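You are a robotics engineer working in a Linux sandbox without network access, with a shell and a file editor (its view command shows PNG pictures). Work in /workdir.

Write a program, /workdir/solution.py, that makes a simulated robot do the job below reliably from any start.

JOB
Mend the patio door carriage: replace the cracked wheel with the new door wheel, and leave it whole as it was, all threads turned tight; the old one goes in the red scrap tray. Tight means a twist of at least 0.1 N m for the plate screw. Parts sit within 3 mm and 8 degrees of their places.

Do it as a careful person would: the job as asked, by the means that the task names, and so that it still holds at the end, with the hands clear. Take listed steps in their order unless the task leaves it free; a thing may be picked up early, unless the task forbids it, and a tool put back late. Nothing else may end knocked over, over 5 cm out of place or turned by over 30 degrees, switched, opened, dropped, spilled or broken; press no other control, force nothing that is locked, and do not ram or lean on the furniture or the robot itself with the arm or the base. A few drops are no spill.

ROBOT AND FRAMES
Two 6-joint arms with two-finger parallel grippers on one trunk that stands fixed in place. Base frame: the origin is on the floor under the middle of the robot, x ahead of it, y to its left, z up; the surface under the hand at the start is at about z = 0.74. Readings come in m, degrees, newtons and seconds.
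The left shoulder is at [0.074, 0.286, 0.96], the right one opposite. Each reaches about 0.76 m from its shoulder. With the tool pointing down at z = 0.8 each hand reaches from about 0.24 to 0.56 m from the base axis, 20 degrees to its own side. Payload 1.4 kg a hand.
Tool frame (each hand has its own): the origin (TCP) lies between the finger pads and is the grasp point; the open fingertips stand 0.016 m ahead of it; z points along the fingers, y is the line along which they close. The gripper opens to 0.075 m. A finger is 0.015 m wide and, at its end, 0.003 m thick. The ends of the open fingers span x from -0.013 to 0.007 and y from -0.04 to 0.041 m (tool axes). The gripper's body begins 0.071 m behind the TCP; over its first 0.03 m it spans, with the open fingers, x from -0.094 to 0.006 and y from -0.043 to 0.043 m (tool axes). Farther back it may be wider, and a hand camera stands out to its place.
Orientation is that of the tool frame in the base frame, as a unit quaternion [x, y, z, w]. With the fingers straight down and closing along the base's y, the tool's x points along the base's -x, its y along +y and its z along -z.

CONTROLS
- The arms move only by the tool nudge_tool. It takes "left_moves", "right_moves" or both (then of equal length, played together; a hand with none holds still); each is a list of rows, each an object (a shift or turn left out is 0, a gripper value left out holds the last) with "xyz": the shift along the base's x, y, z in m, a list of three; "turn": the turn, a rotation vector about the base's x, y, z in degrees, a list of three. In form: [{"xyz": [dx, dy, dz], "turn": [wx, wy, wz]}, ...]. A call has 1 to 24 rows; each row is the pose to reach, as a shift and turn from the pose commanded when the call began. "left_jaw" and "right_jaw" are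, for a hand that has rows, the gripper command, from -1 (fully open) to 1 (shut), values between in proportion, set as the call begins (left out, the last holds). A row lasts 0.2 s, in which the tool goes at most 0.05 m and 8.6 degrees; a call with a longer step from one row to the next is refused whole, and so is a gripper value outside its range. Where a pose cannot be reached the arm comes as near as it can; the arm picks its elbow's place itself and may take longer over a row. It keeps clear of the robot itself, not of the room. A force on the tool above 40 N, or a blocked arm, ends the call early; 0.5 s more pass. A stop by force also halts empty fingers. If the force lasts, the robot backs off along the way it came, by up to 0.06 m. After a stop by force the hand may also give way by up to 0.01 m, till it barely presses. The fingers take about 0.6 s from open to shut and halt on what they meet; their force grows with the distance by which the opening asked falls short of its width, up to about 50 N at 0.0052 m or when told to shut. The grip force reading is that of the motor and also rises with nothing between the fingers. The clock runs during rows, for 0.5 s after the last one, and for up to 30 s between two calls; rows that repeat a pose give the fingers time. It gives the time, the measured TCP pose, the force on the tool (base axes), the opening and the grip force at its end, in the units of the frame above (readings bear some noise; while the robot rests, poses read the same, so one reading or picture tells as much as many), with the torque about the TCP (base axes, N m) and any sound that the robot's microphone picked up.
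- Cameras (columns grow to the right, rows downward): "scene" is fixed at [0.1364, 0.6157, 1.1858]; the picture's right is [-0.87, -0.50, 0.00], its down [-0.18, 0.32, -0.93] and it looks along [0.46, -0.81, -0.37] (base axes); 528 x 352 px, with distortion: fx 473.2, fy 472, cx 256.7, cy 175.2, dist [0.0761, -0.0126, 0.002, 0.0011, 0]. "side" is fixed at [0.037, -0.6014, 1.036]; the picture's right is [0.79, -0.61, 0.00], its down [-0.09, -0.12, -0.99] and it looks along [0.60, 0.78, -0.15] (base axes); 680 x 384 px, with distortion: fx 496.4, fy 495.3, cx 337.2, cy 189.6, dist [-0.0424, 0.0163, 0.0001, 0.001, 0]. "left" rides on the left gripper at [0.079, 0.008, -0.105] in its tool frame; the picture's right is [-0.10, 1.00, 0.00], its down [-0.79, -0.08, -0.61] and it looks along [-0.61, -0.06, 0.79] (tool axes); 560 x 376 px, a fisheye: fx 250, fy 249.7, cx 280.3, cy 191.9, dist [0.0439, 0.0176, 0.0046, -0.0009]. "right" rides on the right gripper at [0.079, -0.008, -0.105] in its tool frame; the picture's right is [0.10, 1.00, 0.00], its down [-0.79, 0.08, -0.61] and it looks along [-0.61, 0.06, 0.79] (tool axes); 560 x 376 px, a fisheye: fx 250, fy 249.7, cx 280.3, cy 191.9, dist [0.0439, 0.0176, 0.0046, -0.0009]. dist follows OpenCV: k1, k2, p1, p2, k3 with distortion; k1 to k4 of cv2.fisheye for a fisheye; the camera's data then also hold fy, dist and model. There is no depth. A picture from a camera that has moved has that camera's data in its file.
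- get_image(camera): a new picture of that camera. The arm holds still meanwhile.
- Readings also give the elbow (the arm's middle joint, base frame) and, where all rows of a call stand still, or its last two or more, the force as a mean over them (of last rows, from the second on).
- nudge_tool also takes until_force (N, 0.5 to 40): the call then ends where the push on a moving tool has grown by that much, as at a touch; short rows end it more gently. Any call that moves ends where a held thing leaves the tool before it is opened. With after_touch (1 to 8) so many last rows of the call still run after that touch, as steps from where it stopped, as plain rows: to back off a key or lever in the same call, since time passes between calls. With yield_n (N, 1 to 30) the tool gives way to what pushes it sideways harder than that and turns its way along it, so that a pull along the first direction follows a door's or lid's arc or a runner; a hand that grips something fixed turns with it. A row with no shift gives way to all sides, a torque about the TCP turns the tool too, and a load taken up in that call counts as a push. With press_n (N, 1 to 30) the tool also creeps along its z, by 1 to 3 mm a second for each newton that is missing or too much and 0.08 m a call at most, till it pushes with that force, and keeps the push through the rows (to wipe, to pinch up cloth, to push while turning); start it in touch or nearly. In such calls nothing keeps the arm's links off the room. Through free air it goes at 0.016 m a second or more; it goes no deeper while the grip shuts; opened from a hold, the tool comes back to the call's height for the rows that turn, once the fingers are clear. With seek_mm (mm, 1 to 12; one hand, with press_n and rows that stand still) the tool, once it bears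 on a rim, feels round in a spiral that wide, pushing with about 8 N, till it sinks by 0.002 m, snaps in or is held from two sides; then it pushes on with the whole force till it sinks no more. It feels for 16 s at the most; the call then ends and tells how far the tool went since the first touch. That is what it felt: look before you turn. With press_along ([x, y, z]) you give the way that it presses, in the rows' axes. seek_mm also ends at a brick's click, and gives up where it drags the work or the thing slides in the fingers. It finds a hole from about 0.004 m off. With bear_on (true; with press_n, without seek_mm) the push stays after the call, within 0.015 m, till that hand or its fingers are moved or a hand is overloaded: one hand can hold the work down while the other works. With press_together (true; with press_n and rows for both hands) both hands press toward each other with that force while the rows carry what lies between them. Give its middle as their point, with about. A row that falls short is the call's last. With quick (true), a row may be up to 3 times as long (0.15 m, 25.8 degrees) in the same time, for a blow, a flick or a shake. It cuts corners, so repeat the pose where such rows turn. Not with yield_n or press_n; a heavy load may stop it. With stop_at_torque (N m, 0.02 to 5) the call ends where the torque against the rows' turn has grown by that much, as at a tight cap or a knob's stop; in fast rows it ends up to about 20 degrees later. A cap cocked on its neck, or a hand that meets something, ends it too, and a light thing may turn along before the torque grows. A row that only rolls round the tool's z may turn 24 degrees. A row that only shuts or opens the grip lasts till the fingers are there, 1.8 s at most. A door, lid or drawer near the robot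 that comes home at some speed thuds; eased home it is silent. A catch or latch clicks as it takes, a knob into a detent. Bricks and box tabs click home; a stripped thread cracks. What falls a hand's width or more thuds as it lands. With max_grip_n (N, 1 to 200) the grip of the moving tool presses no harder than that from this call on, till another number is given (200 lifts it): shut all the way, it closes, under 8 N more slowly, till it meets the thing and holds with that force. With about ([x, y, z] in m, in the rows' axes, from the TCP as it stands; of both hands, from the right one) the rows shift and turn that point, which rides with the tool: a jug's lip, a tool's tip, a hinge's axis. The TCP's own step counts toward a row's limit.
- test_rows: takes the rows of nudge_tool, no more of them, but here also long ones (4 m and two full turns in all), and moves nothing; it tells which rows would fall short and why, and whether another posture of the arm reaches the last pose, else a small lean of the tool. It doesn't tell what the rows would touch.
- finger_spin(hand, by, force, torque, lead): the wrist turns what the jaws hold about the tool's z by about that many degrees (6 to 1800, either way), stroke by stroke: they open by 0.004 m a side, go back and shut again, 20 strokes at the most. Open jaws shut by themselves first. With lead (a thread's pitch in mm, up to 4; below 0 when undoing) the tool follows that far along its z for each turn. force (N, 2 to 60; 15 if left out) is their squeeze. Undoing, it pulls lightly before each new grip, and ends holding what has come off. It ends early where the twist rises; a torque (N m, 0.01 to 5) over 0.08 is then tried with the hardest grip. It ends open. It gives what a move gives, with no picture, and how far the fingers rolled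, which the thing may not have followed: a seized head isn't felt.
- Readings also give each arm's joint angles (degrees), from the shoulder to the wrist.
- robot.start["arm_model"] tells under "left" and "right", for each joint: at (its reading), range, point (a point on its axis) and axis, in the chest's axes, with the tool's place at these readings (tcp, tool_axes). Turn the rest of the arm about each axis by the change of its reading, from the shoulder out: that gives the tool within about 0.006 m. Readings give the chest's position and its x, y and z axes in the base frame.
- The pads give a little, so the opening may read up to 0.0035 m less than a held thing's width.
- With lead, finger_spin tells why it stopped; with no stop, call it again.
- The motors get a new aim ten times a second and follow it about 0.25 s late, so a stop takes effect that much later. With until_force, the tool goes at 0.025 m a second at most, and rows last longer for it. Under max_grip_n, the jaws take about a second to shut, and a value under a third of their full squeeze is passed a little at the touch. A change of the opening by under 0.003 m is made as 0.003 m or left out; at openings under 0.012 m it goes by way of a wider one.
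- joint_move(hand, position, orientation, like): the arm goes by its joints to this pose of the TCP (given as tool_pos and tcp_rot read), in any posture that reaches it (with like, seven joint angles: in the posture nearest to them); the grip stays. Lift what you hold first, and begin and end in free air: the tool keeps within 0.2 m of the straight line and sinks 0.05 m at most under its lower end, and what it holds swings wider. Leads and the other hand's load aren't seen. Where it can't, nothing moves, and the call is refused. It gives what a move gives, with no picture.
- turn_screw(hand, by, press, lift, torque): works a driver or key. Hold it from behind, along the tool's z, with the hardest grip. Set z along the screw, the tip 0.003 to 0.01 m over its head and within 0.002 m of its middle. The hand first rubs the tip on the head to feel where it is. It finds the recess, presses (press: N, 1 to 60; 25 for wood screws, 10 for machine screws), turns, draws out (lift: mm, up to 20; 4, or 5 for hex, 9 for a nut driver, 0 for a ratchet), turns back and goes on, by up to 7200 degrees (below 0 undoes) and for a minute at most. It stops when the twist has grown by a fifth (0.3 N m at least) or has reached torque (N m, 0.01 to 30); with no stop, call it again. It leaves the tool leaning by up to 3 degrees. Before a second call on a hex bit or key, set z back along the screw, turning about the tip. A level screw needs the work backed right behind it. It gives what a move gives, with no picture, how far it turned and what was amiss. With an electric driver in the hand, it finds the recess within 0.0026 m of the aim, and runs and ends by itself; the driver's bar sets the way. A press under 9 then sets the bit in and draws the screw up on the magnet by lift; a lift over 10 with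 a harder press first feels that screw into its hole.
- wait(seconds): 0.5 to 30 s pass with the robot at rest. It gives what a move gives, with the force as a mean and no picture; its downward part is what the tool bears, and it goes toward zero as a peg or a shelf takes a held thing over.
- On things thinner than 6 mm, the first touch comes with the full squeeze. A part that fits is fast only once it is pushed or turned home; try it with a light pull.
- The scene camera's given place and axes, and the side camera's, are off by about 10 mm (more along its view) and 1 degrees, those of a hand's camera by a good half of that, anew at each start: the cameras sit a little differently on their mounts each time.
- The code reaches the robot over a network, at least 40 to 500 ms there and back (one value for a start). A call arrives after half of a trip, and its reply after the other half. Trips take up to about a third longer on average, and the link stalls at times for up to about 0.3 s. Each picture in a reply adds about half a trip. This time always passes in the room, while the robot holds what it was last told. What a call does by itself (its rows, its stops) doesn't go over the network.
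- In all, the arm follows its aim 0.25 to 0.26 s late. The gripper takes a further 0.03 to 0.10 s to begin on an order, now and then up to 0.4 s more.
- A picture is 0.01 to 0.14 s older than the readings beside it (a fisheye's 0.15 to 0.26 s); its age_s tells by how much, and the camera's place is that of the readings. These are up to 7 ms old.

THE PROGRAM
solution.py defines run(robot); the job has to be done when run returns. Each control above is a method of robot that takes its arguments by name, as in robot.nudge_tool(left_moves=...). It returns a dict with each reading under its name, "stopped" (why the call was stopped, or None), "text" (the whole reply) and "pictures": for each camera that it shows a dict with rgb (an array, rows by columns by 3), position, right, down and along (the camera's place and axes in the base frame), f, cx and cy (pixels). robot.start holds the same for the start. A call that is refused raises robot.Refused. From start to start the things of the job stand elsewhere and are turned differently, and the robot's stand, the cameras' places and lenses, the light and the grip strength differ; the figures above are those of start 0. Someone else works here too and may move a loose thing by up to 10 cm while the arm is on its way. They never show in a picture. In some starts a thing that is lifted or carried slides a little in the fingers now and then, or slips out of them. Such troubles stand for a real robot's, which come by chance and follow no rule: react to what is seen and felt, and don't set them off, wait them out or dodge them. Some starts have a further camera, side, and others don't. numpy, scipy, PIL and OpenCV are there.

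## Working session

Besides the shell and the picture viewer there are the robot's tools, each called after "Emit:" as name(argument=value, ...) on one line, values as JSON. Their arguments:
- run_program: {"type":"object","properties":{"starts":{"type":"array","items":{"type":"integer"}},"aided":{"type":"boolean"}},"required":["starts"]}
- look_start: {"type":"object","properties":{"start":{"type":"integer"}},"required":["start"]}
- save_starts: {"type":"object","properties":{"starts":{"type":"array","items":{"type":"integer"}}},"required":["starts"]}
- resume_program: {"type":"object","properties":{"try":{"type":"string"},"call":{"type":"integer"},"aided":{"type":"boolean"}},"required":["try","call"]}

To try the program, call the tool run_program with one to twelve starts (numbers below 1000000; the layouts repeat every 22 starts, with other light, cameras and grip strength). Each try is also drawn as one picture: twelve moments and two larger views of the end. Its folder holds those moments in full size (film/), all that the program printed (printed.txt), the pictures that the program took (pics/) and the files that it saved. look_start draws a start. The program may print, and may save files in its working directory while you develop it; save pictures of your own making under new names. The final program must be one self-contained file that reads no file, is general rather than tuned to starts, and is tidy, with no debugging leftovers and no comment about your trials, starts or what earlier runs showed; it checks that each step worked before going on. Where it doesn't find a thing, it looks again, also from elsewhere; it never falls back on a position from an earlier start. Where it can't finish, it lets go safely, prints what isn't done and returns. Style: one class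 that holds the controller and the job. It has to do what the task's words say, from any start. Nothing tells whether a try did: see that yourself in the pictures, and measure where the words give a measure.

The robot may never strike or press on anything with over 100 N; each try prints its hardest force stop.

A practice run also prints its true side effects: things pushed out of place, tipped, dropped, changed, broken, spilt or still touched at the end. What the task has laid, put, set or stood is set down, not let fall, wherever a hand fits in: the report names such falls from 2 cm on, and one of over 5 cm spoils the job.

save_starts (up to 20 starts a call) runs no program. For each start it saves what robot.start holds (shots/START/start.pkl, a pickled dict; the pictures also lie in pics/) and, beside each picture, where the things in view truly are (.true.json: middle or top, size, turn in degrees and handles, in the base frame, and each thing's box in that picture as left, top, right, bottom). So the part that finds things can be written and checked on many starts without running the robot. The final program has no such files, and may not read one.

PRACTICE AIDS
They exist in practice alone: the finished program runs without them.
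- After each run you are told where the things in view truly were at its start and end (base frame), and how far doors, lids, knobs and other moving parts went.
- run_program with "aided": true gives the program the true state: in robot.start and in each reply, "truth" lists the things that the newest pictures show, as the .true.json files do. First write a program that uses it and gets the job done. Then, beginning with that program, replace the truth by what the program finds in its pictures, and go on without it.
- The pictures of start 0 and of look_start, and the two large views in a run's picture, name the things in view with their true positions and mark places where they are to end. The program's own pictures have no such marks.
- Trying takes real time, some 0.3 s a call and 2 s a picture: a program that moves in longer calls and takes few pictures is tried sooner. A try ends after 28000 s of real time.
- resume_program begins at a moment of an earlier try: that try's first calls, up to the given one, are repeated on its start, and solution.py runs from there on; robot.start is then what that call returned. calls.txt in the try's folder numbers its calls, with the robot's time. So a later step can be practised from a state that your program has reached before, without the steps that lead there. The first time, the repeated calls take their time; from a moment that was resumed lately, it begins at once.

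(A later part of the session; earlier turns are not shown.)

```bash
cd /workdir && sed -n 1,330p src/e_control.py
```

```text
# ---------------------------------------------------------------- the controller and the job

HANDS = {"left": 1, "right": -1}
OPEN = 0.075
STIFFNESS = np.array([80.0, 80, 80, 10, 10, 10])
SWINGS = np.linspace(1, 0, 11) * (-1) ** np.arange(11)
WIGGLE = np.array([0.6, 0.7, -1.0, 1.2, 1.2, 1.5]) * DEG
# What is learnt about each arm: joint zeros, shift and turn of its foot, sag per joint, the camera's seat
# on the gripper, and a passing rest that fades as the arm moves on.
ZEROS, FOOT, SAG, SEAT, REST = slice(0, 6), slice(6, 12), slice(12, 16), slice(16, 22), slice(22, 28)
REST_DOUBT = spread(0.8, 0.2)
FIRST_DOUBT = np.diag(np.concatenate([
    (np.array([1.2, 1.2, 1.2, 2.5, 2.5, 3.5]) * DEG) ** 2, np.diag(spread((35, 35, 12), (0.8, 0.8, 3))),
    (np.array([0.12, 0.15, 0.5, 0.5]) * DEG) ** 2, np.diag(spread(5, 0.4)), np.diag(REST_DOUBT)]))
# High poses from which the bench is searched: x, y to the hand's own side, z, yaw to the other side, and pitch.
LOOKOUTS = [(0.36, 0.13, 1.04, 0, 26), (0.36, 0.0, 1.03, 15, 26), (0.35, 0.32, 1.04, 15, 22),
            (0.3, 0.15, 0.99, 0, 8), (0.3, 0.0, 0.99, 45, 14), (0.3, 0.33, 1.0, -20, 8),
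            (0.45, 0.12, 1.02, 5, 29), (0.42, 0.0, 1.0, 25, 30), (0.42, 0.34, 1.04, -10, 28)]
# Close poses from which the carriage is inspected: place in its frame, yaw and pitch.
CLOSE_LOOKS = [((-0.05, -0.02, 0.12), 40, 10), ((-0.06, -0.02, 0.13), -10, 35)]
# Ways to hold a thing, as hand and pitch, the best first: for fitting a part, for merely moving it,
# for standing a fallen driver up, and for merely moving that.
FINE_WAYS = [("right", pitch) for pitch in (10, 16, 22, 28)]
ALL_WAYS = [(hand, pitch) for pitch in (14, 24, 32, 35, 38, 41, 44, 50, 56) for hand in ("right", "left")]
RIGHTING_WAYS = [("right", pitch) for pitch in (54, 48, 60, 66)]
LYING_WAYS = [(hand, pitch) for pitch in (90, -90, 105, 75, -75, 120, -120, 60, -60, 130, 138, 144, 150)
              for hand in ("right", "left")]
# The room wanted round the hand beyond a cushion, from ample to scant. Plans are made without the last.
MARGINS = (5 * MM, 1 * MM, -2 * MM, -5 * MM)
# Where a part that doesn't drop over its pin is tried in turn.
SEARCH = np.array([(0, 0), (-1.5, 0), (1.5, 0), (0, -1.8), (0, 1.8), (-3, 0), (-2, -2), (-2, 2), (2, 2), (2, -2)]) * MM
UNDO, TIGHTEN = 1, -1
NOWHERE = standing((2, 0, 0))


def pinch(name, pitch):
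    """The tool's pose in a thing's frame, at a pitch in degrees: low on both sides of a part, or on the driver's handle.

    A pitch below 0 takes the handle with the hand rolled over.
    """
    if name == "driver":
        return hand_pose((-0.006, 0, 0.164), np.pi * (pitch < 0), pitch * DEG)
    tips = (-0.005 * np.cos(2 * pitch * DEG), 0, KINDS[name]["tips"] * (2 if pitch > 30 and "wheel" in name else 1))
    return hand_pose(tips, 0, pitch * DEG) @ pose((-0.0055, 0, -0.016))


def bar_pinch(way, back):
    """The tool's pose, in the driver's frame, with one finger on the bar's end and the other on the handle."""
    slant = pose(rotvec=(0, 0, way * 18 * DEG))
    return hand_pose((0, 0.008, 0.1042), -90 * DEG, 100 * DEG) @ slant @ pose((0, 0, -back))


class Trouble(Exception):
    """A step went wrong; another go may mend it. lost names a thing that has to be found anew."""

    def __init__(self, what, lost=None):
        super().__init__(what)
        self.lost = lost


class Unfinished(Exception):
    """A step could not be done."""


class CarriageMender:
    def __init__(self, robot):
        self.robot = robot
        self.arms = {hand: make_arm(robot.start, hand) for hand in HANDS}
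        self.state, self.angles, self.things = {}, {}, {}
        self.note(robot.start)
        self.sent = {hand: self.reading(hand) for hand in HANDS}
        self.bias = {hand: np.zeros(6) for hand in HANDS}
        self.load = {hand: 0.0 for hand in HANDS}
        self.mount = {hand: inv(self.arms[hand]["tool"]) @ make_view(robot.start["pictures"][hand])["read"]
                      for hand in HANDS}
        self.learnt = {hand: np.zeros(len(FIRST_DOUBT)) for hand in HANDS}
        self.doubt = {hand: FIRST_DOUBT.copy() for hand in HANDS}
        self.last_angles = {hand: self.arms[hand]["home"] for hand in HANDS}
        self.bare = np.zeros(bench_grid(0, 0.01).shape[:2], bool)
        self.used_spots, self.pin, self.bar = [], None, None
        self.screw_rise, self.screw_order = [0.0, 0.0], [0, 1]

    # ------------------------------------------------------------ where the hands truly are

    def reading(self, hand):
        return pose(self.state[hand + "_tool_pos"], Rotation.from_quat(self.state[hand + "_tcp_rot"]).as_rotvec())

    def width(self, hand):
        return self.state[hand + "_width"]

    def true_tool(self, hand, angles, learnt=None):
        """The tool's true pose at these joint readings."""
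        learnt = self.learnt[hand] if learnt is None else learnt
        arm = self.arms[hand]
        tool, jacobian, points = forward(arm, angles)
        weights = ((2, points[1:3].mean(0), 1.4), (3, points[2:4].mean(0), 1.0), (4, points[3], 0.4),
                   (6, apply(tool, (-0.04, 0, -0.12)), 1.0), (6, tool[:3, 3], self.load[hand] / 9.8))
        torques = np.zeros(6)
        for count, centre, mass in weights:
            lever = centre - points[:count]
            torques[:count] += 9.8 * mass * (lever[:, 0] * jacobian[4, :count] - lever[:, 1] * jacobian[3, :count])
        bent = angles + learnt[ZEROS]
        bent[1:5] += learnt[SAG] * (torques[1:5] - (9, 4.5, 0, 0))
        return moved(twist(learnt[FOOT], arm["points"][0]) @ forward(arm, bent)[0], learnt[REST])

    def seat(self, hand, learnt=None):
        """The camera's true pose in the tool's frame."""
        return moved(self.mount[hand], (self.learnt[hand] if learnt is None else learnt)[SEAT])

    def tool(self, hand):
        return self.true_tool(hand, self.angles[hand])

    def posture(self, hand, goal):
        """The joint readings at which the tool truly stands at the goal, or as near as it can."""
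        wanted, angles = goal, None
        for _ in range(5):
            angles = solve(self.arms[hand], wanted, angles)
            wanted = moved(forward(self.arms[hand], angles)[0], gap(goal, self.true_tool(hand, angles)))
        return angles

    def room(self, hand, *goals):
        """The least room that the joints have left at these poses, in degrees; below 0 if one is out of reach."""
        postures = [self.posture(hand, goal) for goal in goals]
        return min(joint_room(self.arms[hand], angles) - norm(gap(goal, self.true_tool(hand, angles))) / MM
                   for goal, angles in zip(goals, postures))

    def bearing(self, hand, at):
        """The direction in which a place lies from the hand's shoulder."""
        away = at[:3, 3] - self.arms[hand]["points"][0]
        return np.arctan2(away[1], away[0])

    def too_far(self, hand, goal):
        return self.posture(hand, goal)[2] < BENT + 2 * DEG

    def learn(self, hand, slopes, expected, step, doubt):
        """Takes in a measured twist that depends, by these slopes, on what is learnt."""
        gain = self.doubt[hand] @ slopes.T @ np.linalg.inv(expected)
        self.learnt[hand] = self.learnt[hand] + gain @ step
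        self.doubt[hand] = self.doubt[hand] - gain @ (expected - doubt) @ gain.T

    # ------------------------------------------------------------ where the things are
    # A thing's pose "at" is given in the frame of what carries it, "by": a hand, another thing, or None.

    def add(self, name, at, by=None):
        self.things[name] = dict(KINDS[name], at=at, by=by, way=None)

    def frame(self, by):
        return np.eye(4) if by is None else self.tool(by) if by in HANDS else self.where(by)

    def where(self, name):
        return self.frame(self.things[name]["by"]) @ self.things[name]["at"]

    def put(self, name, at, by):
        """Notes that a thing stands at this pose of the base frame, and what carries it."""
        self.things[name].update(at=inv(self.frame(by)) @ at, by=by)

    def held(self, hand):
        return next((name for name, thing in self.things.items() if thing["by"] == hand), None)

    def family(self, name):
        """A thing and all that rides on it."""
        return [name] + [each for child, thing in self.things.items() if thing["by"] == name
                         for each in self.family(child)]

    def whole_shape(self, name):
        back = inv(self.where(name))
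        return [piece for each in self.family(name) for piece in placed(self.things[each]["shape"], back @ self.where(each))]

    # ------------------------------------------------------------ seeing

    def snap(self, hand):
        """A view from the hand's camera at rest, posed by what is learnt so far."""
        for _ in range(3):
            view = make_view(self.robot.get_image(camera=hand)["pictures"][hand])
            read = view["read"] @ inv(self.mount[hand])
            if norm(gap(read, self.reading(hand))[:3]) < 2.5 * MM:
                break
            self.pause(0.5)
        self.angles[hand] = solve(self.arms[hand], read, self.angles[hand], 0)
        view["hand"], view["angles"] = hand, self.angles[hand]
        view["grippers"] = [(gripper_solids(round(self.width(each) / MM)), inv(self.tool(hand)) @ self.tool(each),
                             (1.5 if each == hand else 10) * MM) for each in HANDS]
        keep = np.exp(-norm(view["angles"] - self.last_angles[hand]) / (40 * DEG) - 0.05)
        fade = np.ones(len(FIRST_DOUBT))
        fade[REST] = keep
        self.learnt[hand] = self.learnt[hand] * fade
        self.doubt[hand] = self.doubt[hand] * np.outer(fade, fade)
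        self.doubt[hand][REST, REST] += (1 - keep ** 2) * REST_DOUBT
        self.last_angles[hand] = view["angles"]
        self.pose_view(view)
        log_view(self, view)
        return view

    def pose_view(self, view, but=None):
        """Sets the view's pose, and lets the grippers and all known things, but one and its riders, screen it."""
        view["tool"] = self.true_tool(view["hand"], view["angles"])
        view["pose"] = view["tool"] @ self.seat(view["hand"])
        view["screens"] = [(shape, view["tool"] @ at, margin) for shape, at, margin in view["grippers"]]
        view["screens"] += [(thing["shape"], self.where(name), -0.25 * MM) for name, thing in self.things.items()
                            if name not in (self.family(but) if but else ())]

    def view_slopes(self, view, pivot):
        """How a thing seems to move in the view, as a twist about the pivot, with what is learnt."""
        hand, slopes, here = view["hand"], [], pose(pivot)
        for nudge in 1e-6 * np.eye(len(FIRST_DOUBT)):
            learnt = self.learnt[hand] + nudge
            camera = self.true_tool(hand, view["angles"], learnt) @ self.seat(hand, learnt)
            slopes.append(gap(camera @ inv(view["pose"]) @ here, here) / -1e-6)
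        return np.array(slopes).T

    def find_seat(self, view, hand):
        """Learns how the camera sits on its gripper from the outline of the fingers."""
        own = dict(view, pose=self.seat(hand), screens=[])
        slopes = -np.eye(len(FIRST_DOUBT))[SEAT]
        expected = slopes @ self.doubt[hand] @ slopes.T
        found = search([own], finger_outline(self.width(hand)), np.eye(4), expected, own["pose"][:3, 3], 4000, 8)
        log("seat", hand, round(found["share"], 2), fmt(found["step"]))
        if found["share"] > 0.55:
            self.learn(hand, slopes, expected, found["step"], found["doubt"])
        return found["share"] > 0.55

    def sight(self, view, name, own_doubt=None, near=None, share=0.42):
        """Finds a thing where it is thought to be, or near another pose, and tells whether it is there.

        What the thing's own doubt doesn't account for corrects the view and what is learnt about the arm.
        """
        hand, at, shape = view["hand"], self.where(name), self.whole_shape(name)
        self.pose_view(view, name)
        pivot = at[:3, 3]
        slopes = self.view_slopes(view, pivot)
        own_doubt = np.zeros((6, 6)) if own_doubt is None else own_doubt
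        expected = slopes @ self.doubt[hand] @ slopes.T + own_doubt
        found = fit([view], shape, at, expected, pivot, None if near is None else gap(near, at), (3, 2.5, 2, 1.5, 1.5))
        if near is None and (found["share"] < 0.6 or np.trace(expected[:3, :3]) > (3 * MM) ** 2):
            found = max(found, search([view], shape, at, expected * 2, pivot), key=lambda each: each["share"])
        good = found["share"] > share and found["count"] > (15 if own_doubt.any() else 40)
        log("sight", hand, name, round(found["share"], 2), int(found["count"]), fmt(found["step"]), round(found["surprise"], 1))
        if good:
            if found["step"] @ np.linalg.solve(expected, found["step"]) > 30 and not own_doubt.any():
                jump = np.linalg.solve(slopes[:, REST], found["step"])
                self.doubt[hand][REST, REST] += np.outer(jump, jump) + REST_DOUBT
                expected = slopes @ self.doubt[hand] @ slopes.T
            found = fit([view], shape, at, expected / 3, pivot, found["step"], (1.5, 1.5))
            self.learn(hand, slopes, expected, found["step"], found["doubt"] * 3)
            self.put(name, moved(at, own_doubt @ np.linalg.solve(expected, found["step"])), self.things[name]["by"])
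        self.pose_view(view)
        return good

    def refine(self, views, name, doubt, pivot=None, widen=(1,)):
        """Finds a thing in views whose poses are trusted, and tells whether it is there."""
        at, shape, best = self.where(name), self.whole_shape(name), None
        for view in views:
            self.pose_view(view, name)
        for factor in widen:
            found = search(views, shape, at, doubt * factor ** 2, pivot, 500 * factor)
            best = found if best is None or found["share"] > best["share"] + 0.08 else best
            if best["share"] > 0.65:
                break
        good = best["share"] > 0.42 and best["count"] > 15
        log("refine", name, len(views), round(best["share"], 2), int(best["count"]), fmt(best["step"]), factor)
        if good:
            self.put(name, best["at"], self.things[name]["by"])
        return good

    def look(self, hand):
        """A view that is set right by the carriage, as far as it shows that."""
        view = self.snap(hand)
        if self.edges_shown(view, "stand") > 90:
            self.sight(view, "stand")
        return view

    def edges_shown(self, view, name):
        """How many of a thing's edge points the view ought to show."""
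        self.pose_view(view, name)
        return len(visible_edges(view, self.whole_shape(name), self.where(name))[0])

    def find_body(self, view):
        """The carriage has a little play in its stand."""
        self.pose_view(view, "body")
        found = fit([view], self.whole_shape("body"), self.where("body"), spread((0.5, 0.5, 0.01), (0.01, 0.01, 0.2)),
                    reaches=(2, 1.5, 1.5))
        log("body", round(found["share"], 2), int(found["count"]), fmt(gap(found["at"], self.where("stand"))))
        if found["share"] > 0.42 and found["count"] > 40 and norm(gap(found["at"], self.where("stand"))[:3]) < 2.5 * MM:
            self.put("body", found["at"], "stand")
        self.pose_view(view)

    def find_held(self, view):
        """Finds how a thing sits in the hand whose camera took the view: it can slide and turn between the pads."""
        name = self.held(view["hand"])
        self.pose_view(view)
        axes = np.kron(np.eye(2), view["tool"][:3, :3])
        doubt = axes @ spread((1.2, 0.5, 1.0), (0.3, 1.0, 0.4)) @ axes.T
        return self.refine([view], name, doubt, view["tool"][:3, 3], (1, 5))

    def screws_aside(self, view, rise, doubt):
        """How far each screw's head, so high over the plate, is off the middle of its hole; 0 if it doesn't show."""
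        self.pose_view(view, "plate")
        holes = [self.where("plate") @ pose((*xy, PLATE_THICK + rise)) for xy in SCREWS]
        fits = [search([view], HEAD, hole, spread(doubt * np.array([1, 0.5, 0.01]), 0.01)) for hole in holes]
        log("heads", [(round(each["share"], 2), fmt(each["step"])[:2]) for each in fits])
        return [(inv(hole) @ found["at"])[:2, 3] * (found["share"] > 0.5) for hole, found in zip(holes, fits)]

    def spot(self, views, name):
        """Searches the views for a thing. Returns the pose at which it seems to stand, or None.

        A thing that may lie at any height has to show in all of the views at once.
        """
        kind, shape, best, most = KINDS[name], self.whole_shape(name), None, 0.0
        for view in views:
            self.pose_view(view, name)
        for view in views:
            some = views if len(kind["levels"]) > 1 else [view]
            places = [guess for level in kind["levels"] for guess in guesses(view, kind, level)]
            for guess, lie in product(places, kind["lies"]):
                found = search(some, shape, guess @ lie, kind["rough"], guess[:3, 3])
                whole = sum(len(visible_edges(dict(each, screens=[]), shape, found["at"])[0]) for each in some)
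                merit = found["share"] * np.sqrt(found["count"] / max(1, whole)) * found["count"] / (found["count"] + 15)
                log("spot", name, round(found["share"], 2), int(found["count"]), round(merit, 2), found["at"][:3, 3], round(heading(found["at"]) / DEG))
                if found["share"] > 0.55 and merit > max(most, 0.3):
                    best, most = found["at"], merit
            if most > 0.55:
                break
        return best

    def lookouts(self, hand):
        """Goes from one look-out to the next."""
        self.make_way(hand)
        for x, y, z, yaw, pitch in LOOKOUTS:
```

```bash
cd /workdir && sed -n 330,560p src/e_control.py; cat src/d_shapes.py
```

```text
        for x, y, z, yaw, pitch in LOOKOUTS:
            self.travel(hand, hand_pose((x, y * HANDS[hand], z), -yaw * HANDS[hand] * DEG, pitch * DEG))
            yield

    def find(self, name, hand="right", views=()):
        """Finds a thing anywhere on the bench: in the given views, or else from the look-outs."""
        looks = (self.look(hand) for _ in self.lookouts(hand))
        count = 3 if name == "driver" else 1
        for some in chain([views], iter(lambda: list(islice(looks, count)), [])):
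            seems = self.spot(some, name)
            if seems is not None:
                self.put(name, seems if name == "driver" else upright(seems, BENCH), None)
                return
        raise Unfinished(f"the {name} is nowhere to be seen")

    def inspect(self):
        """Close views of the carriage from two sides."""
        self.make_way("right")
        views = []
        for xyz, yaw, pitch in CLOSE_LOOKS:
            self.travel("right", self.within_reach("right", self.where("stand") @ hand_pose(xyz, yaw * DEG, pitch * DEG)))
            views.append(self.look("right"))
        return views

    def home(self, name):
        """A part's seat in the carriage's frame."""
        return pose((*((0, 0) if name == "plate" else self.pin), SEATS[name]))

    def find_on_carriage(self, name):
        """Tells whether a part has come to rest on its seat, or anywhere else on the carriage."""
        views, shape, seat = self.inspect(), KINDS[name]["shape"], self.where("body") @ self.home(name)
        for view in views:
            self.pose_view(view, name)
        twins = [self.where(each) for each, thing in self.things.items() if each != name and thing["shape"] is shape]
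        fits = [search(views, shape, seat, spread(1.5, 1.5))]
        fits += [search(views, shape, guess, spread((8, 8, 12), (9, 9, 6)))
                 for view in views for guess in guesses(view, KINDS[name], 0.025)]
        log("on carriage", [(round(each["share"], 2), int(each["count"]), fmt(gap(each["at"], seat))) for each in fits])
        fits = [each for each in fits if each["share"] > 0.56 and each["count"] > 20
                and all(norm(gap(each["at"], twin)[:3]) > 0.008 for twin in twins)]
        if not fits:
            return False
        at = max(fits, key=lambda each: each["share"] * np.sqrt(each["count"]))["at"]
        if norm(gap(at, seat)[:3]) < 2 * MM:
            self.put(name, seat, "body")
        else:
            self.put(name, at, "stand" if at[2, 3] > BENCH + 0.006 else None)
        return True

    def find_in_block(self):
        """Tells whether the driver has dropped back into its hole."""
        self.travel("right", self.in_block(back=0.13) @ self.driver_grip())
        handle = apply(self.in_block(), [(0, 0, z) for z in np.linspace(0.12, 0.21, 10)])
        there = colours(self.look("right"), handle)["deep blue"].mean() > 0.25
        if there:
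            self.put("driver", self.in_block(), "block")
        return there

    def find_again(self, name):
        """Finds a thing that was moved or has fallen, beginning with where it may have got caught."""
        below = np.array([(*self.where(name)[:2, 3], BENCH)])
        near = {each: distance(below, KINDS[each]["shape"], self.where(each))[0] < 0.06 for each in ("stand", "block")}
        self.put(name, NOWHERE, None)
        if name == "driver":
            self.note_bar(None)
        if not (name in SEATS and near["stand"] and self.find_on_carriage(name)
                or name == "driver" and near["block"] and self.find_in_block()):
            self.find(name, "left" if self.held("left") else "right")

    # ------------------------------------------------------------ moving

    def note(self, reply):
        """Takes in a reply. The joint readings tell a tool's turn better than its own reading does."""
        self.state = reply
        for hand, arm in self.arms.items():
            angles = np.radians(reply[hand + "_joint angles"])[arm["used"]]
            tool, jacobian, _ = forward(arm, angles)
            error = gap(self.reading(hand), tool) * (1, 1, 1, 0.25, 0.25, 0.25)
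            self.angles[hand] = angles + np.linalg.solve(jacobian.T @ jacobian + 1e-6 * np.eye(6), jacobian.T @ error)

    def pause(self, seconds):
        self.note(self.robot.wait(seconds=seconds))

    def command(self, hand, angles):
        """The pose to ask for so that the soft joints come to these angles under their load."""
        give = forward(self.arms[hand], angles)[1][2] / STIFFNESS
        return forward(self.arms[hand], angles + self.bias[hand] + self.load[hand] * give)[0]

    def play(self, hand, poses, **options):
        """Sends poses, one a row, and leaves out those just out of reach. Returns why the arm stopped early, or None."""
        skip = 0
        while poses:
            steps = [gap(each, self.sent[hand]) for each in poses[:24]]
            if norm(steps[0][:3]) > 0.05 or norm(steps[0][3:]) > 8.5 * DEG:
                return "out of reach"
            rows = [{"xyz": step[:3].tolist(), "turn": np.degrees(step[3:]).tolist()} for step in steps]
            self.note(self.robot.nudge_tool(**{hand + "_moves": rows}, **options))
            short = re.search(r"out of reach.*?row (\d+)", self.state["text"])
            self.sent[hand] = self.command(hand, self.angles[hand]) if short else poses[len(rows) - 1]
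            poses = poses[max(int(short[1]), 1) + skip if short else len(rows):]
            skip = 2 * skip + 1 if short else 0
            log_play(self, hand, rows, options)
            if self.state["stopped"]:
                self.sent = {each: self.reading(each) for each in HANDS}
                return self.state["stopped"]
        return None

    def move(self, hand, *goals, stride=0.035, load=None, wiggle=0.0):
        """Takes the tool along straight lines through true poses, and returns the joint angles that it aimed at.

        load is the weight that the hand is to bear from now on; below 0 it presses down. A wiggle shakes every
        joint less and less at the end, so that friction leaves none of them off its aim.
        """
        self.load[hand] = self.load[hand] if load is None else load
        rows = [self.sent[hand]]
        for goal in goals:
            angles = self.posture(hand, goal)
            start, step = rows[-1], gap(self.command(hand, angles), rows[-1])
            count = int(np.ceil(1.3 * max(norm(step[:3]) / stride, norm(step[3:]) / (6 * DEG), 1e-6)))
            parts = np.arange(1, count + 1) / count
            rows += [moved(start, step * part) for part in parts - 0.3 * np.sin(2 * np.pi * parts) / (2 * np.pi)]
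        rows += [self.command(hand, angles + wiggle * WIGGLE * part) for part in SWINGS] if wiggle else []
        stopped = self.play(hand, rows[1:] + rows[-1:])
        name = self.held(hand)
        if name and self.width(hand) < KINDS[name]["width"] - 8 * MM:
            self.release(hand, None)
            raise Trouble(f"the {name} slipped out of the fingers", name)
        if stopped:
            raise Trouble(f"the arm stopped early: {stopped}")
        return angles

    def settle(self, hand, *goals, wiggle=0.8):
        """Moves in free air and comes to rest as exactly as it can."""
        angles = self.move(hand, *goals, wiggle=wiggle)
        there = self.command(hand, self.angles[hand])
        if norm(gap(there, self.sent[hand])[:3]) > 0.014:
            self.sent[hand] = there
        else:
            self.bias[hand] = self.bias[hand] + 0.5 * (angles - self.angles[hand]).clip(-2 * DEG, 2 * DEG)

    def align(self, hand, goal, point=(0, 0, 0), within=0.7 * MM):
        """Settles the tool till a point of it is, seen from above, where the goal has it. Tells whether it had to move."""
        for count in range(7):
            miss = norm((apply(self.tool(hand), point) - apply(goal, point)) * (1, 1, 0.4))
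            log("   align", np.round((apply(self.tool(hand), point) - apply(goal, point)) / MM, 1))
            if miss < within + max(0, count - 3) * 0.8 * MM:
                return count > 0
            self.settle(hand, goal)
        raise Trouble("the hand doesn't get to its place")

    def sink(self, hand, goal, stride=0.006, point=(0, 0, 0)):
        """Goes down to a goal without shaking, and makes up for what friction holds a point of the tool back."""
        aim, offset = goal, pose(point)
        for _ in range(3):
            self.move(hand, aim, stride=stride)
            lag = gap(goal @ offset, self.tool(hand) @ offset)
            log("   sink", fmt(lag))
            if lag[2] > -MM or norm(gap(aim @ offset, goal @ offset)[:3]) > 6 * MM:
                break
            aim = moved(aim @ offset, 0.7 * lag) @ inv(offset)
        return aim

    def clearance(self, hand, goal, width, but=None):
        """How far the hand, its forearm and its load would stay from the bench and all things but one."""
        points, wants = gripper_points(round(width / MM))
        wrist = apply(goal, (-0.044, 0, -0.24))
        forearm = wrist + np.arange(0, 0.25, 0.03)[:, None] * unit(self.arms[hand]["points"][1] - wrist)
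        points, wants = np.vstack([apply(goal, points), forearm]), np.append(wants, np.full(len(forearm), 0.05))
        name = self.held(hand)
        if name and name != but:
            load = apply(goal @ self.things[name]["at"], outer_points(self.things[name]["shape"]))
            points, wants = np.vstack([points, load]), np.append(wants, np.zeros(len(load)))
        gaps = [distance(points, thing["shape"], self.where(each)) for each, thing in self.things.items()
                if each not in (name, but)]
        return (np.min(gaps + [points[:, 2] - BENCH], 0) - wants).min()

    def within_reach(self, hand, goal):
        """The goal, drawn toward the shoulder if the arm is too short for it."""
        inward = unit((self.arms[hand]["points"][0] - goal[:3, 3]) * (1, 1, 0))
        for _ in range(12):
            if not self.too_far(hand, goal):
                break
            goal = pose(0.008 * inward) @ goal
        return goal

    def crossing(self, hand, start, goal):
        """Poses from one to another: just these two if the joints allow a straight line, else as the joints take it."""
        step = gap(goal, start)
        if norm(step[3:]) < 20 * DEG or self.room(hand, *(moved(start, step * part) for part in (0.25, 0.5, 0.75))) > 0:
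            return [start, goal]
        postures = np.linspace(self.posture(hand, start), self.posture(hand, goal), 5)
        return [start] + [self.true_tool(hand, angles) for angles in postures[1:-1]] + [goal]

    def travel(self, hand, goal, exactly=False):
        """Goes up, across and down to the goal, as low as what is in the way allows."""
        here, routes = self.tool(hand), []
        for lift in (0, 0.02, 0.04, 0.07, 0.1, 0.14, 0.19, 0.25):
            top = min(max(here[2, 3], goal[2, 3]) + lift, 1.1)
            route = self.crossing(hand, *(self.within_reach(hand, raised(end, top - end[2, 3])) for end in (here, goal)))
            least = min(self.clearance(hand, moved(a, gap(b, a) * part), self.width(hand)) for a, b in zip(route, route[1:])
                        for part in np.linspace(0, 1, 3 + int(norm(gap(b, a)[:3]) / 0.02)))
            routes.append((least, route + [goal]))
            if least > 0.014:
                break
        least, route = max(routes, key=lambda each: each[0])
        log("travel", hand, goal[:3, 3], "lift", lift, "least", round(least / MM), len(route))
        route = [end for end, after in zip(route, route[1:]) if min(norm(gap(end, each)) for each in (here, after)) > MM]
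        (self.settle if exactly else self.move)(hand, *route, goal)

    def make_way(self, hand):
        """Parks the other hand to its own side."""
        other = next(each for each in HANDS if each != hand)
        rest = hand_pose((0.29, 0.34 * HANDS[other], 1.03), -15 * DEG * HANDS[other], 15 * DEG)
        if norm(gap(rest, self.tool(other))[:3]) > 0.06:
            self.travel(other, rest)

    def grip(self, hand, width, force=200):
        """Sets the jaws to an opening, or with 0 shuts them with this force. Returns the opening."""
        rows = [self.sent[hand]] * (3 if width else 7)
        self.play(hand, rows, max_grip_n=force, **{hand + "_jaw": float(1 - 2 * min(width, OPEN) / OPEN)})
        return self.width(hand)

    def release(self, hand, by, spare=0.014):
        """Opens the hand. What it held is carried by something else from now on."""
        name = self.held(hand)
        self.put(name, self.where(name), by)
        self.things[name]["way"] = None
        self.load[hand] = 0.0
        self.grip(hand, KINDS[name]["width"] + spare)


# ---------------------------------------------------------------- the things, measured in m
# Each frame lies under its thing's middle. The carriage's has y along the plate and the wheels toward -x.

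BENCH = 0.74
PINS = [(-0.006, y) for y in (-0.04, 0.04)]
SCREWS = [(0.0, y) for y in (-0.094, 0.094)]
WHEEL_SEAT, SPACER_SEAT, PLATE_SEAT, PIN_TOP = 0.0157, 0.0315, 0.0382, 0.045
PLATE_THICK, HEAD_TOP, RECESS, THREAD = 0.0066, 0.05, 0.0027, 0.004
BLOCK_TOP, BLOCK_FLOOR, TRAY_FLOOR, BAR_TRAVEL = 0.07, 0.006, 0.004, 0.005

STAND = box(-0.044, 0.042, -0.1279, 0.1279, 0, 0.0069) + box(-0.0319, 0.0295, -0.1141, 0.1141, 0.0069, 0.0137)
STAND += [piece for x in (-0.0371, 0.035) for y in (-0.1211, 0.1211)
          for piece in disc(x, y, 0.0069, 0.009, 0.0025, "t", 8)]
STAND += box(0.08, 0.1106, -0.1001, -0.0199, 0, 0.0128)
BODY = [piece for ends in ((-0.1053, -0.0831), (0.0831, 0.1053))
        for piece in box(-0.0231, 0.0231, *ends, 0.0137, 0.0379, "ts")]
BODY += box(0.0192, 0.0231, -0.0831, 0.0831, 0.0137, 0.037, "t") + [circle(*xy, 0.0379, 0.0029, 10) for xy in SCREWS]
BODY += [piece for xy in PINS for piece in disc(*xy, 0.0137, 0.0428, 0.006, "s")]
PLATE = box(-0.0231, 0.0231, -0.1052, 0.1052, 0, PLATE_THICK, "tb") + [circle(*xy, PLATE_THICK, 0.0063) for xy in PINS]
PLATE += box(-0.0056, 0.0056, -0.0245, 0.0245, PLATE_THICK, 0.018, "tb")
PLATE += [piece for xy in SCREWS for piece in disc(*xy, PLATE_THICK, 0.016, 0.0055, "")]
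HEAD = disc(0, 0, 0, 0.0031, 0.0053, "tb", 20)
WHEEL = disc(0, 0, 0.0012, 0.0148, 0.022, "tb", 40) + [circle(0, 0, 0.0148, 0.006, 14)]
SPACER = disc(0, 0, 0, 0.0058, 0.012, "tb", 32)
BLOCK = box(-0.035, 0.035, -0.0525, 0.0525, 0, BLOCK_TOP) + [circle(0, 0, BLOCK_TOP, 0.0054, 14)]
TRAY = box(-0.048, 0.048, -0.06, 0.06, 0, 0.027)[1:] + box(-0.048, 0.048, -0.06, 0.06, 0, TRAY_FLOOR, "")
TRAY += [box(*wall, 0, 0.027, "")[0] for wall in ((-0.048, -0.044, -0.06, 0.06), (0.044, 0.048, -0.06, 0.06),
                                                  (-0.048, 0.048, -0.06, -0.056), (-0.048, 0.048, 0.056, 0.06))]
BOARD = [(-0.05, -0.21, 0.002), (-0.05, 0.21, 0.002), (0.1, 0.21, 0.265), (0.1, -0.21, 0.265)]
LEAFLET = outline(BOARD, step=8 * MM) + [solid(BOARD + [(0.14, y, 0) for y in (-0.21, 0.21)])]


def driver_shape(bar=None):
    """The driver with its tip at the origin. Where it is known which way the bar is set, that and the pads show too."""
    corners = [disc(x, y, 0.118, 0.22, 0.006, "s", step=5 * MM) for x in (-0.015, 0.015) for y in (-0.015, 0.015)]
    out = [corner[1] for corner in corners] + [solid(np.vstack([corner[0]["corners"] for corner in corners]))]
    for side in (-1, 1):
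        out += [line((side * 0.0195, -0.012, z), (side * 0.0195, 0.012, z)) for z in (0.1135, 0.2193)]
        out += [line((-0.012, side * 0.0195, z), (0.012, side * 0.0195, z)) for z in (0.1135, 0.2193)]
    out += disc(0, 0, 0.0944, 0.1135, 0.0142, "bs", 30) + disc(0, 0, 0.0866, 0.0944, 0.0142, "bs", 14, foot=0.007)
    out += disc(0, 0, 0.007, 0.0866, 0.003, "s") + disc(0, 0, 0, 0.007, 0.0029, "s", step=2 * MM, foot=0.0007)
    if bar is not None:
        shift = bar * BAR_TRAVEL
        out += box(shift - 0.0254, shift + 0.0254, -0.004, 0.004, 0.0984, 0.1067, step=3 * MM, trim=0.5 * MM)
        for y in (-0.0213, 0.0213):
            out += outline([(x, y, z) for x, z, _ in rectangle(-0.013, 0.013, 0.1263, 0.1903, 0)])
    return out


def turned(*yaws):
    return [standing((0, 0, 0), yaw * DEG) for yaw in yaws]


# The driver on its side, with the handle over the origin.
LYING = pose((0.166, 0, 0.021), (0, -90 * DEG, 0)) @ turned(180)[0]
# The doubt about a thing that stands flat on the bench, and about one that may lean on something.
ON_BENCH, ASKEW = spread((5, 5, 0.01), (0.01, 0.01, 4)), spread(6, 7)

# How each kind of thing looks from above: its colour, the height where that shows, its half sizes or radius,
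# the ways and heights at which it may lie under that outline, and how rough a first guess and a later one are.
# For what gets carried: its width between the fingers, the height of their tips, the squeeze and its weight in N.
USUAL = {"lies": turned(0), "levels": (0,), "rough": spread((7, 7, 2), (0.5, 0.5, 6)), "doubt": ON_BENCH}
KINDS = {
    "stand": {"shape": STAND, "colour": "blue", "top": 0.01, "half": (0.043, 0.128),
              "rough": spread((12, 12, 15), (3, 3, 5))},
    "body": {"shape": BODY},
    "block": {"shape": BLOCK, "colour": "yellow", "top": 0.05, "half": (0.04, 0.055),
              "lies": turned(*range(-60, 91, 30))},
    "tray": {"shape": TRAY, "colour": "red", "top": 0.016, "half": (0.05, 0.062), "lies": turned(*range(-60, 91, 30))},
    "leaflet": {"shape": LEAFLET, "colour": "white", "top": 0.0, "half": (0.05, 0.22),
                "rough": spread((7, 28, 2), (0.5, 0.5, 6))},
    "driver": {"shape": driver_shape(), "colour": "deep blue", "top": 0.03, "half": (0.028, 0.057),
               "lies": [turn @ LYING for turn in turned(90, -90)], "levels": (0, 0.025), "rough": spread(9, (9, 9, 7)),
               "doubt": spread(4, 2.5), "width": 0.042, "squeeze": 200, "weight": 3.1},
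    "plate": {"shape": PLATE, "colour": "white", "top": 0.006, "half": (0.023, 0.105),
              "width": 0.051, "tips": 0.008, "squeeze": 40, "weight": 2.7},
    "new wheel": {"shape": WHEEL, "colour": "white", "top": 0.012, "half": (0.023,),
                  "width": 0.043, "tips": 0.003, "squeeze": 25, "weight": 0.2},
    "cracked wheel": {"shape": WHEEL, "colour": "yellow", "top": 0.012, "half": (0.023,),
                      "width": 0.043, "tips": 0.003, "squeeze": 25, "weight": 0.2},
    "spacer": {"shape": SPACER, "colour": "yellow", "top": 0.005, "half": (0.013,),
               "width": 0.023, "tips": 0.001, "squeeze": 20, "weight": 0.1},
    "good wheel": {"shape": WHEEL},
    "other spacer": {"shape": SPACER},
}
KINDS = {name: {**USUAL, **kind} for name, kind in KINDS.items()}
SEATS = {"cracked wheel": WHEEL_SEAT, "new wheel": WHEEL_SEAT, "spacer": SPACER_SEAT, "plate": PLATE_SEAT}


def finger_outline(width):
    """The edges of both fingers that their own camera sees, in the tool's frame."""
    back = np.array([(5.25, 3.3, 15), (5.3, 4.6, 8), (5.5, 6.45, -4), (5.65, 9.45, -16), (5.8, 15.35, -30),
                     (6.0, 20.2, -42), (6.1, 24.9, -54)]) * MM
    face = np.array([(-3.3, 0, 15.5), (-12.8, 0.33, 8), (-22.8, 0.52, -4), (-33.1, 1.35, -15)]) * MM
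    tip = np.array([(5.25, 0.4, 16), (5.25, 2.6, 16)]) * MM
    out = []
    for side in (-1, 1):
        for corners, step in ((back, 2 * MM), (face, 3 * MM), (tip, 0.4 * MM)):
            corners = (corners + (0, width / 2, 0)) * (1, side, 1)
            out += [line(a, b, step, 0) for a, b in zip(corners, corners[1:])]
    return out


@lru_cache(maxsize=None)
def gripper_solids(millimetres):
    """The gripper's fingers, at an opening of so many mm, and its body, in the tool's frame."""
    sections = np.array([(-4, 3.4, 16), (-14, 4.6, 8), (-34, 9.5, -16), (-66, 22, -46), (-94, 26, -66)]) * MM
    out = [solid([(x, side * (millimetres * MM / 2 + y), z) for far, thick, z in pair
                  for x in (far, 0.006) for y in (0, thick)])
           for side in (-1, 1) for pair in zip(sections, sections[1:])]
    return out + box(-0.09, 0.008, -0.05, 0.05, -0.09, -0.06, "") + box(-0.075, -0.013, -0.03, 0.03, -0.25, -0.09, "")


CAMERA = box(0.075, 0.1, -0.02, 0.02, -0.128, -0.103, "") + box(0, 0.075, -0.004, 0.004, -0.125, -0.115, "")


@lru_cache(maxsize=None)
def gripper_points(millimetres):
    """Points all over the gripper and its camera, and how much room each of them wants."""
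    points = outer_points(gripper_solids(millimetres) + CAMERA)
    return points, np.minimum(0.08 * (0.016 - points[:, 2]), 0.008)


# ---------------------------------------------------------------- colours, and first guesses of where things are

CELL = 4 * MM


def bench_grid(height, cell=CELL):
    axes = np.arange(0.2, 0.85, cell), np.arange(-0.6, 0.4, cell), [BENCH + height]
    return np.stack(np.meshgrid(*axes, indexing="ij"), -1)[:, :, 0]


def colours(view, points):
    """How much, from 0 to 1, the view shows each colour at these points. The bench is taken to be grey."""
    if "grey" not in view:
        spots = bench_grid(0, 0.02)[2:-8, 7:-7]
        spots = spots[in_sight(view, spots)]
        view["grey"] = np.median(sample(view["image"], project(view, spots)), 0) if len(spots) > 40 else 110
    r, g, b = np.moveaxis(np.log((sample(view["image"], project(view, points)) + 8) / (view["grey"] + 8)), -1, 0)
    signs = {"blue": b - r - 0.28, "deep blue": b - r - 1.1, "red": r - g - 0.55, "green": g - np.maximum(r, b) - 0.25,
             "yellow": np.minimum(r - b - 0.32, 0.55 - r + g), "white": np.minimum(g - 0.3, 0.32 - np.abs(r - b)),
             "grey": np.minimum(0.2 - np.abs(r - b), 0.7 - np.abs(g))}
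    return {name: (0.5 + 5 * sign).clip(0, 1) for name, sign in signs.items()}


def guesses(view, kind, level=0.0):
    """The upright poses at which the view shows most of the kind's colour, with little of it round about."""
    grid = bench_grid(level + kind["top"])
    seen = in_sight(view, grid).astype(np.float32)
    colour = (colours(view, grid)[kind["colour"]] * seen).astype(np.float32)
    reach = int(norm(np.array(kind["half"])) / CELL) + 6
    x, y = np.mgrid[-reach:reach + 1, -reach:reach + 1] * CELL
    yaws = np.arange(-90, 90, 10) * DEG if len(kind["half"]) == 2 else [0.0]
    scores = []
    for yaw in yaws:
        along = np.abs([x * np.cos(yaw) + y * np.sin(yaw), y * np.cos(yaw) - x * np.sin(yaw)])
        beyond = (np.array([np.hypot(x, y)] if len(yaws) == 1 else along).T - kind["half"]).max(-1).T
        shares = []
        for zone in (beyond < 0, (beyond > 0.004) & (beyond < 0.02)):
            zone = (zone / zone.sum()).astype(np.float32)
            sums = [cv2.filter2D(layer, -1, zone, borderType=cv2.BORDER_CONSTANT) for layer in (colour, seen)]
            shares.append(sums[0] / np.maximum(sums[1], 0.7))
        scores.append(shares[0] - shares[1])
    best, out = np.max(scores, 0), []
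    while len(out) < 3 and best.max() > 0.12:
        i, j = np.unravel_index(best.argmax(), best.shape)
        out.append(standing((*grid[i, j, :2], BENCH + level), yaws[np.argmax([score[i, j] for score in scores])]))
        best[norm(grid - grid[i, j]) < 1.5 * min(kind["half"])] = 0
    return out
```

```bash
cd /workdir && sed -n 268,280p src/f_job.py; cat exp/e32.py; echo ------; cat exp/e30.py; echo -----; cat tools/debug_tail.py; cat tools/build.sh; cat tools/last.sh; cat exp/full.py; cat tools/final.py
```

```text
        seen = self.refine([view], name, spread(1.0, 1.0))
        log_truth(self, "seated " + name, fmt(gap(thing["at"], self.home(name))))
        if not seen or norm(gap(thing["at"], self.home(name))[:3]) > 2 * MM:
            raise Trouble(f"the {name} doesn't sit on its seat", name)
        thing["at"] = self.home(name)

    def right_screws(self):
        """Sees that both screws stand over their threads. One that has caught beside its hole is drawn over by its head."""
        def goal(xy, pitch):
            tips = self.where("plate") @ hand_pose((*xy, PLATE_THICK + 0.0025), 0, pitch * DEG)
            return tips @ pose((0, 0, -0.016))

        self.travel("right", self.within_reach("right", goal((0, 0), 15) @ pose((0, 0, -0.055))))
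def screws(m):
    o=m.body_truth
    S=sorted([np.round((np.array(t['centre'])-o)/MM).astype(int).tolist()+[t.get('tilt')] for t in m.robot.truth if t['name']=='plate screw'],key=lambda s:-s[1])
    P=[np.round((np.array(t['centre'])-o)/MM).astype(int).tolist()+[t.get('tilt')] for t in m.robot.truth if t['name']=='side plate']
    return P,S
def T(m,tag):
    log('TT',tag,m.robot.n,np.round(m.on_carriage('plate')/MM,1),*screws(m),tail(m))
def bad(m):
    P,S=screws(m)
    return any(np.hypot(s[0]-P[0][0],abs(s[1]-P[0][1])-94)>3.2 or s[3]>10 for s in S)
def to_hover(m):
    name='plate'; thing=m.things[name]
    turn = heading(m.carry(name, FINE_WAYS, [m.where("body") @ m.home(name)])) - heading(m.where("body"))
    m.travel("right", m.seat_goal(name, turn, PIN_TOP + 0.022), exactly=True)
    for hover in (0.012, 0.005):
        view = m.look("right"); m.find_body(view); m.find_held(view)
        m.align("right", m.seat_goal(name, turn, PIN_TOP + hover), thing["at"][:3, 3], hover / 6)
    log_truth(m,'over'); return turn
def cycles(m,down,count):
    turn=m.turn; name='plate'; weight=KINDS[name]['weight']; rng=np.random.default_rng(SEED)
    try:
        for k in range(count):
            aside=rng.normal(size=2)*0.5*MM
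            down(m,k,lambda h:m.seat_goal(name,turn,h*MM,aside),weight)
            if bad(m): log('TT BAD at',k); break
            m.move("right", m.seat_goal(name, turn, PIN_TOP+0.008), stride=0.004, load=weight+1); m.load['right']=weight
            if bad(m): T(m,'BAD going up'); break
            view = m.look("right"); m.find_body(view); m.find_held(view)
            m.align("right", m.seat_goal(name, turn, PIN_TOP + 0.005), m.things[name]["at"][:3, 3], 0.8*MM); T(m,'up')
            if bad(m): break
    except Exception: print(traceback.format_exc()[-600:])
def plain(m,k,at,weight):
    m.move("right", at(38.2), stride=0.005, load=weight-1.5); T(m,'plain')
def shaken(m,k,at,weight):
    m.move("right", at(42), stride=0.003, load=weight, wiggle=0.6); T(m,'seek')
    if not bad(m): plain(m,k,at,weight)
def regrip(m,at):
    m.move("right", at(38.2), stride=0.005, load=0.0); m.grip('right',0,40); m.load['right']=2.7
def loosed(m,k,at,weight):
    m.align("right", at(47), m.things['plate']["at"][:3, 3], 0.8*MM); T(m,'ready')
    m.grip('right',0.051+0.005); T(m,'loosed')
    if not bad(m): regrip(m,at)
def light(m,k,at,weight):
    m.grip('right',0,4); T(m,'light %s'%m.state['right_grip_force'])
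    plain(m,k,at,weight); m.grip('right',0,40)
def regrip(m,at):
    m.load['right']=0.0; m.grip('right',0.067); m.sink("right", at(38.2)); m.grip('right',0,40)
    g=at(38.2); slip = gap(inv(m.tool('right')) @ g, np.eye(4)) * (1, 0, 1, 0, 1, 0)
    m.things['plate']['at']=moved(np.eye(4), slip) @ inv(pinch('plate',m.things['plate']['way'][1])); m.load['right']=2.7
def loosed(m,k,at,weight):
    for _ in range(4):
        m.align("right", at(47), m.things['plate']["at"][:3, 3], 0.8*MM)
        if norm(m.on_carriage('plate')[:2])<1.5*MM: break
        m.settle('right',at(49))
    P,S=screws(m); e=np.round(m.on_carriage('plate')/MM,1)
    m.grip('right',0.067); log('TT',k,e,P[0][:3],[s[:2] for s in S],'->','ok' if not bad(m) and screws(m)[0][0][2]<50 else screws(m))
    if not bad(m): regrip(m,at)
def regrip(m,at):
    m.load['right']=0.0; m.sink("right", at(38.2)); m.grip('right',0,40)
    g=at(38.2); slip = gap(inv(m.tool('right')) @ g, np.eye(4)) * (1, 0, 1, 0, 1, 0)
    m.things['plate']['at']=moved(np.eye(4), slip) @ inv(pinch('plate',m.things['plate']['way'][1])); m.load['right']=2.7
def quick_cycles(m,down,count,sigma=0.5):
    turn=m.turn; name='plate'; weight=KINDS[name]['weight']; rng=np.random.default_rng(SEED); n=0
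    try:
        for k in range(count):
            aside=rng.normal(size=2)*sigma*MM; before=screws(m),np.round(m.on_carriage('plate')/MM,1)
            down(m,k,lambda h:m.seat_goal(name,turn,h*MM,aside),weight)
            if bad(m): log('SUM BAD at',k,before,screws(m)); break
            n+=screws(m)[0][0][2]<52
            m.move("right", m.seat_goal(name, turn, PIN_TOP+0.008,rng.normal(size=2)*MM), stride=0.004, load=weight+1); m.load['right']=weight
            if bad(m): log('SUM BAD going up',k,screws(m)); break
            if k%8==7: view = m.look("right"); m.find_body(view); m.find_held(view)
            m.align("right", m.seat_goal(name, turn, PIN_TOP + 0.005), m.things[name]["at"][:3, 3], 1.0*MM); T(m,'up')
    except Exception: print(traceback.format_exc()[-600:])
    log('SUM good descents',n)
def fast(m,k,at,weight):
    m.load['right']=weight-10
    m.play('right',[m.command('right',m.posture('right',at(38.2)))]*2); T(m,'fast %s'%m.state['right_wrist_force'])
def fast(m,k,at,weight):
    m.move("right", at(38.2), stride=0.03, load=weight-7); T(m,'fast %s'%m.state['right_wrist_force'])
    if k==0 and screws(m)[0][0][2]>56: raise Exception('no descent')
def run(robot):
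    m=restore(robot); m.note(robot.start); m.sent['right']=m.command('right',m.angles['right']); m.robot.n=318
    name='plate'; weight=2.7; at=lambda h:m.seat_goal(name,m.turn,h*MM)
    T(m,'start')
    m.move("right", at(43), stride=0.004, load=weight+1); m.pause(2); T(m,'lifted')
    plain(m,0,at,weight); goal=at(38.2)
    m.move("right", goal, load=0.0); m.release('right','body',0.012); m.things[name]['at']=m.home(name); T(m,'released')
    m.move("right", raised(goal, 0.05), stride=0.008); T(m,'up')
    try: m.attempt(m.right_screws)
    except Exception: print(traceback.format_exc()[-600:])
    log_truth(m,'end')
------
def screws(m):
    o=m.body_truth
    S=sorted([np.round((np.array(t['centre'])-o)/MM).astype(int).tolist()+[t.get('tilt')] for t in m.robot.truth if t['name']=='plate screw'],key=lambda s:-s[1])
    P=[np.round((np.array(t['centre'])-o)/MM).astype(int).tolist()+[t.get('tilt')] for t in m.robot.truth if t['name']=='side plate']
    return P,S
def T(m,tag):
    log('TT',tag,m.robot.n,np.round(m.on_carriage('plate')/MM,1),*screws(m),tail(m))
def bad(m):
    P,S=screws(m)
    return any(np.hypot(s[0]-P[0][0],abs(s[1]-P[0][1])-94)>3.2 or s[3]>10 for s in S)
def run(robot):
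    m=restore(robot); st=m.steps()
    try:
        for k in range(40):
            log('##### 9 fit the plate',k); m.attempt(*st[9][1:])
            for _ in range(12):
                if not bad(m): break
                T(m,'bad'); m.pause(5)
            else: log('SUM fatal',k); break
            checkpoint(m,'c%d'%k)
            m.used_spots=[]; log('##### 4 off'); m.attempt(*st[4][1:])
    except Exception: print(traceback.format_exc()[-600:])
-----


import pickle, base64, zlib, traceback, time
np.set_printoptions(precision=4,suppress=True,linewidth=200)
def fmt(g): return np.round(np.r_[g[:3]/MM,g[3:]/DEG],1).tolist()
_log=open('log.txt','w')
def log(*a): print(*a,file=_log,flush=True)
_print=print
def print(*a,**k):
    _print(*a,**k)
    if 'file' not in k: log('PRINT',*a)
class Counted:
    def __init__(s,robot,n=0): s.r=robot; s.n=n; s.start=robot.start; s.Refused=robot.Refused; s.last=robot.start; s.truth=robot.start.get('truth',[])
    def __getattr__(s,k):
        f=getattr(s.r,k)
        def g(**a):
            out=f(**a); s.n+=1; s.last=out; s.truth=out.get('truth',[])
            return out
        return g
def _state(m): 
    d={k:v for k,v in m.__dict__.items() if k not in('robot',)}
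    d['state']={k:v for k,v in d['state'].items() if k!='pictures'}
    d['things']={n:{k:v for k,v in t.items() if k in('at','by','way') or (n,k)==('driver','shape')} for n,t in d['things'].items()}
    return d
def checkpoint(m,name):
    pickle.dump((m.robot.n,_state(m)),open(f'ck_{name}.pkl','wb')); log('=== checkpoint',name,'call',m.robot.n,'clock',m.state['clock'],'cpu',round(time.process_time()))
def restore(robot):
    n,d=pickle.loads(zlib.decompress(base64.b64decode(CK)))
    m=CarriageMender.__new__(CarriageMender); m.__dict__.update(d); m.robot=Counted(robot,n)
    m.things={n:{**KINDS[n],'way':None,**t} for n,t in m.things.items()}
    m.__dict__.setdefault('bar',None); m.__dict__.setdefault('screw_order',[0,1])
    m.__dict__.setdefault('used_spots',[])
    return m
def log_view(m,view):
    log('snap',view['hand'],'v_%d'%m.robot.n)
    pickle.dump(({k:v for k,v in view.items() if k not in('edge maps','image','screens')},_state(m)),open(f'v_{m.robot.n}.pkl','wb'))
def tail(m):
    import re
    L=[l for l in m.state['text'].split('\n') if not re.match(r'(clock|left_|right_|chest |(left|right) joints allow)',l)]
    return ' '.join(L)[:200]
def log_play(m,hand,rows,options):
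    log('      play',m.robot.n,hand,len(rows),fmt(gap(m.command(hand,m.angles[hand]),m.sent[hand])),m.state[hand+'_wrist_force'],m.width(hand),m.state['stopped'] or '',options or '',tail(m))
def log_truth(m,what,*a):
    est=''
    for h in HANDS:
        n=m.held(h)
        if n: est+=f' {n}@{np.round(apply(inv(m.where("body")),m.where(n)[:3,3])/MM,1).tolist()}'
    log('>>',what,*a,est,tail(m))
    T=m.robot.truth
    b=[t for t in T if t['name']=='carriage body']
    if b: m.body_truth=np.array(b[0]['centre'][:2]+[BENCH])
    o=getattr(m,'body_truth',np.zeros(3))
    skip=('leaflet','red scrap tray')
    if T: log('      T',' | '.join(f"{t['name'][-7:] if t['name'][:3]!='way' else 'bar'} {np.round((np.array(t.get('pivot',t.get('centre')))-o)/MM).astype(int).tolist()} {t.get('tilt',t.get('now'))}" for t in T if t['name'] not in skip and 'centre' in t))
def develop(robot,first=None,last=99):
    if 'CK' in globals(): m=restore(robot); first=m.next_step if first is None else first
    else:
        m=CarriageMender(Counted(robot)); first=0
    try:
        for i,(what,*step) in list(enumerate(m.steps()))[first:last]:
            log('#####',i,what); m.attempt(*step); m.next_step=i+1; checkpoint(m,'%02d'%(i+1))
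            if i==0:
                for n in ('stand','block','tray','new wheel','leaflet'): log(n,m.where(n)[:3,3],round(heading(m.where(n))/DEG))
    except Exception as e:
        print(traceback.format_exc()[-400:] if not isinstance(e,Unfinished) else 'Unfinished: %s'%e)
        if isinstance(e,Unfinished): log('##### 99 let go'); m.let_go()
    return m
#!/bin/bash
# usage: build.sh experiment.py [checkpoint.pkl]
cd /workdir; cat src/[a-y]_*.py tools/debug_tail.py "$1" > solution.py
if [ -n "$2" ]; then python3 - "$2" >> solution.py <<'EOP'
import sys,zlib,base64,pickle
b=open(sys.argv[1],'rb').read()
print("\nCK=%r"%base64.b64encode(zlib.compress(b)))
print('resume at call',pickle.loads(b)[0],file=sys.stderr)
EOP
fi
python3 -m py_compile solution.py
d=$(ls -d /workdir/runs/* | tail -1); echo $d
grep -v "play\|snap\|align\|  sink" $d/log.txt | sed -E 's/^ +T .*(e plate[^|]*\|[^|]*\|[^|]*)\|.*/      \1/' | cut -c1-200 | head -${1:-80}
def run(robot):
    develop(robot,None,LAST)
LAST=16
import glob,re,py_compile
s=''.join(open(f).read() for f in sorted(glob.glob('/workdir/src/[a-y]_*.py')))
L=[l for l in s.split('\n') if not re.match(r'\s*log(_view|_play|_truth)?\(',l)]
open('/workdir/solution.py','w').write('\n'.join(L))
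py_compile.compile('/workdir/solution.py',doraise=True)
print(len(L),'lines; longest',max(map(len,L)),'; log left:',[l for l in L if re.search(r'\blog(_\w+)?\(|fmt\(',l) and 'np.log' not in l])
```

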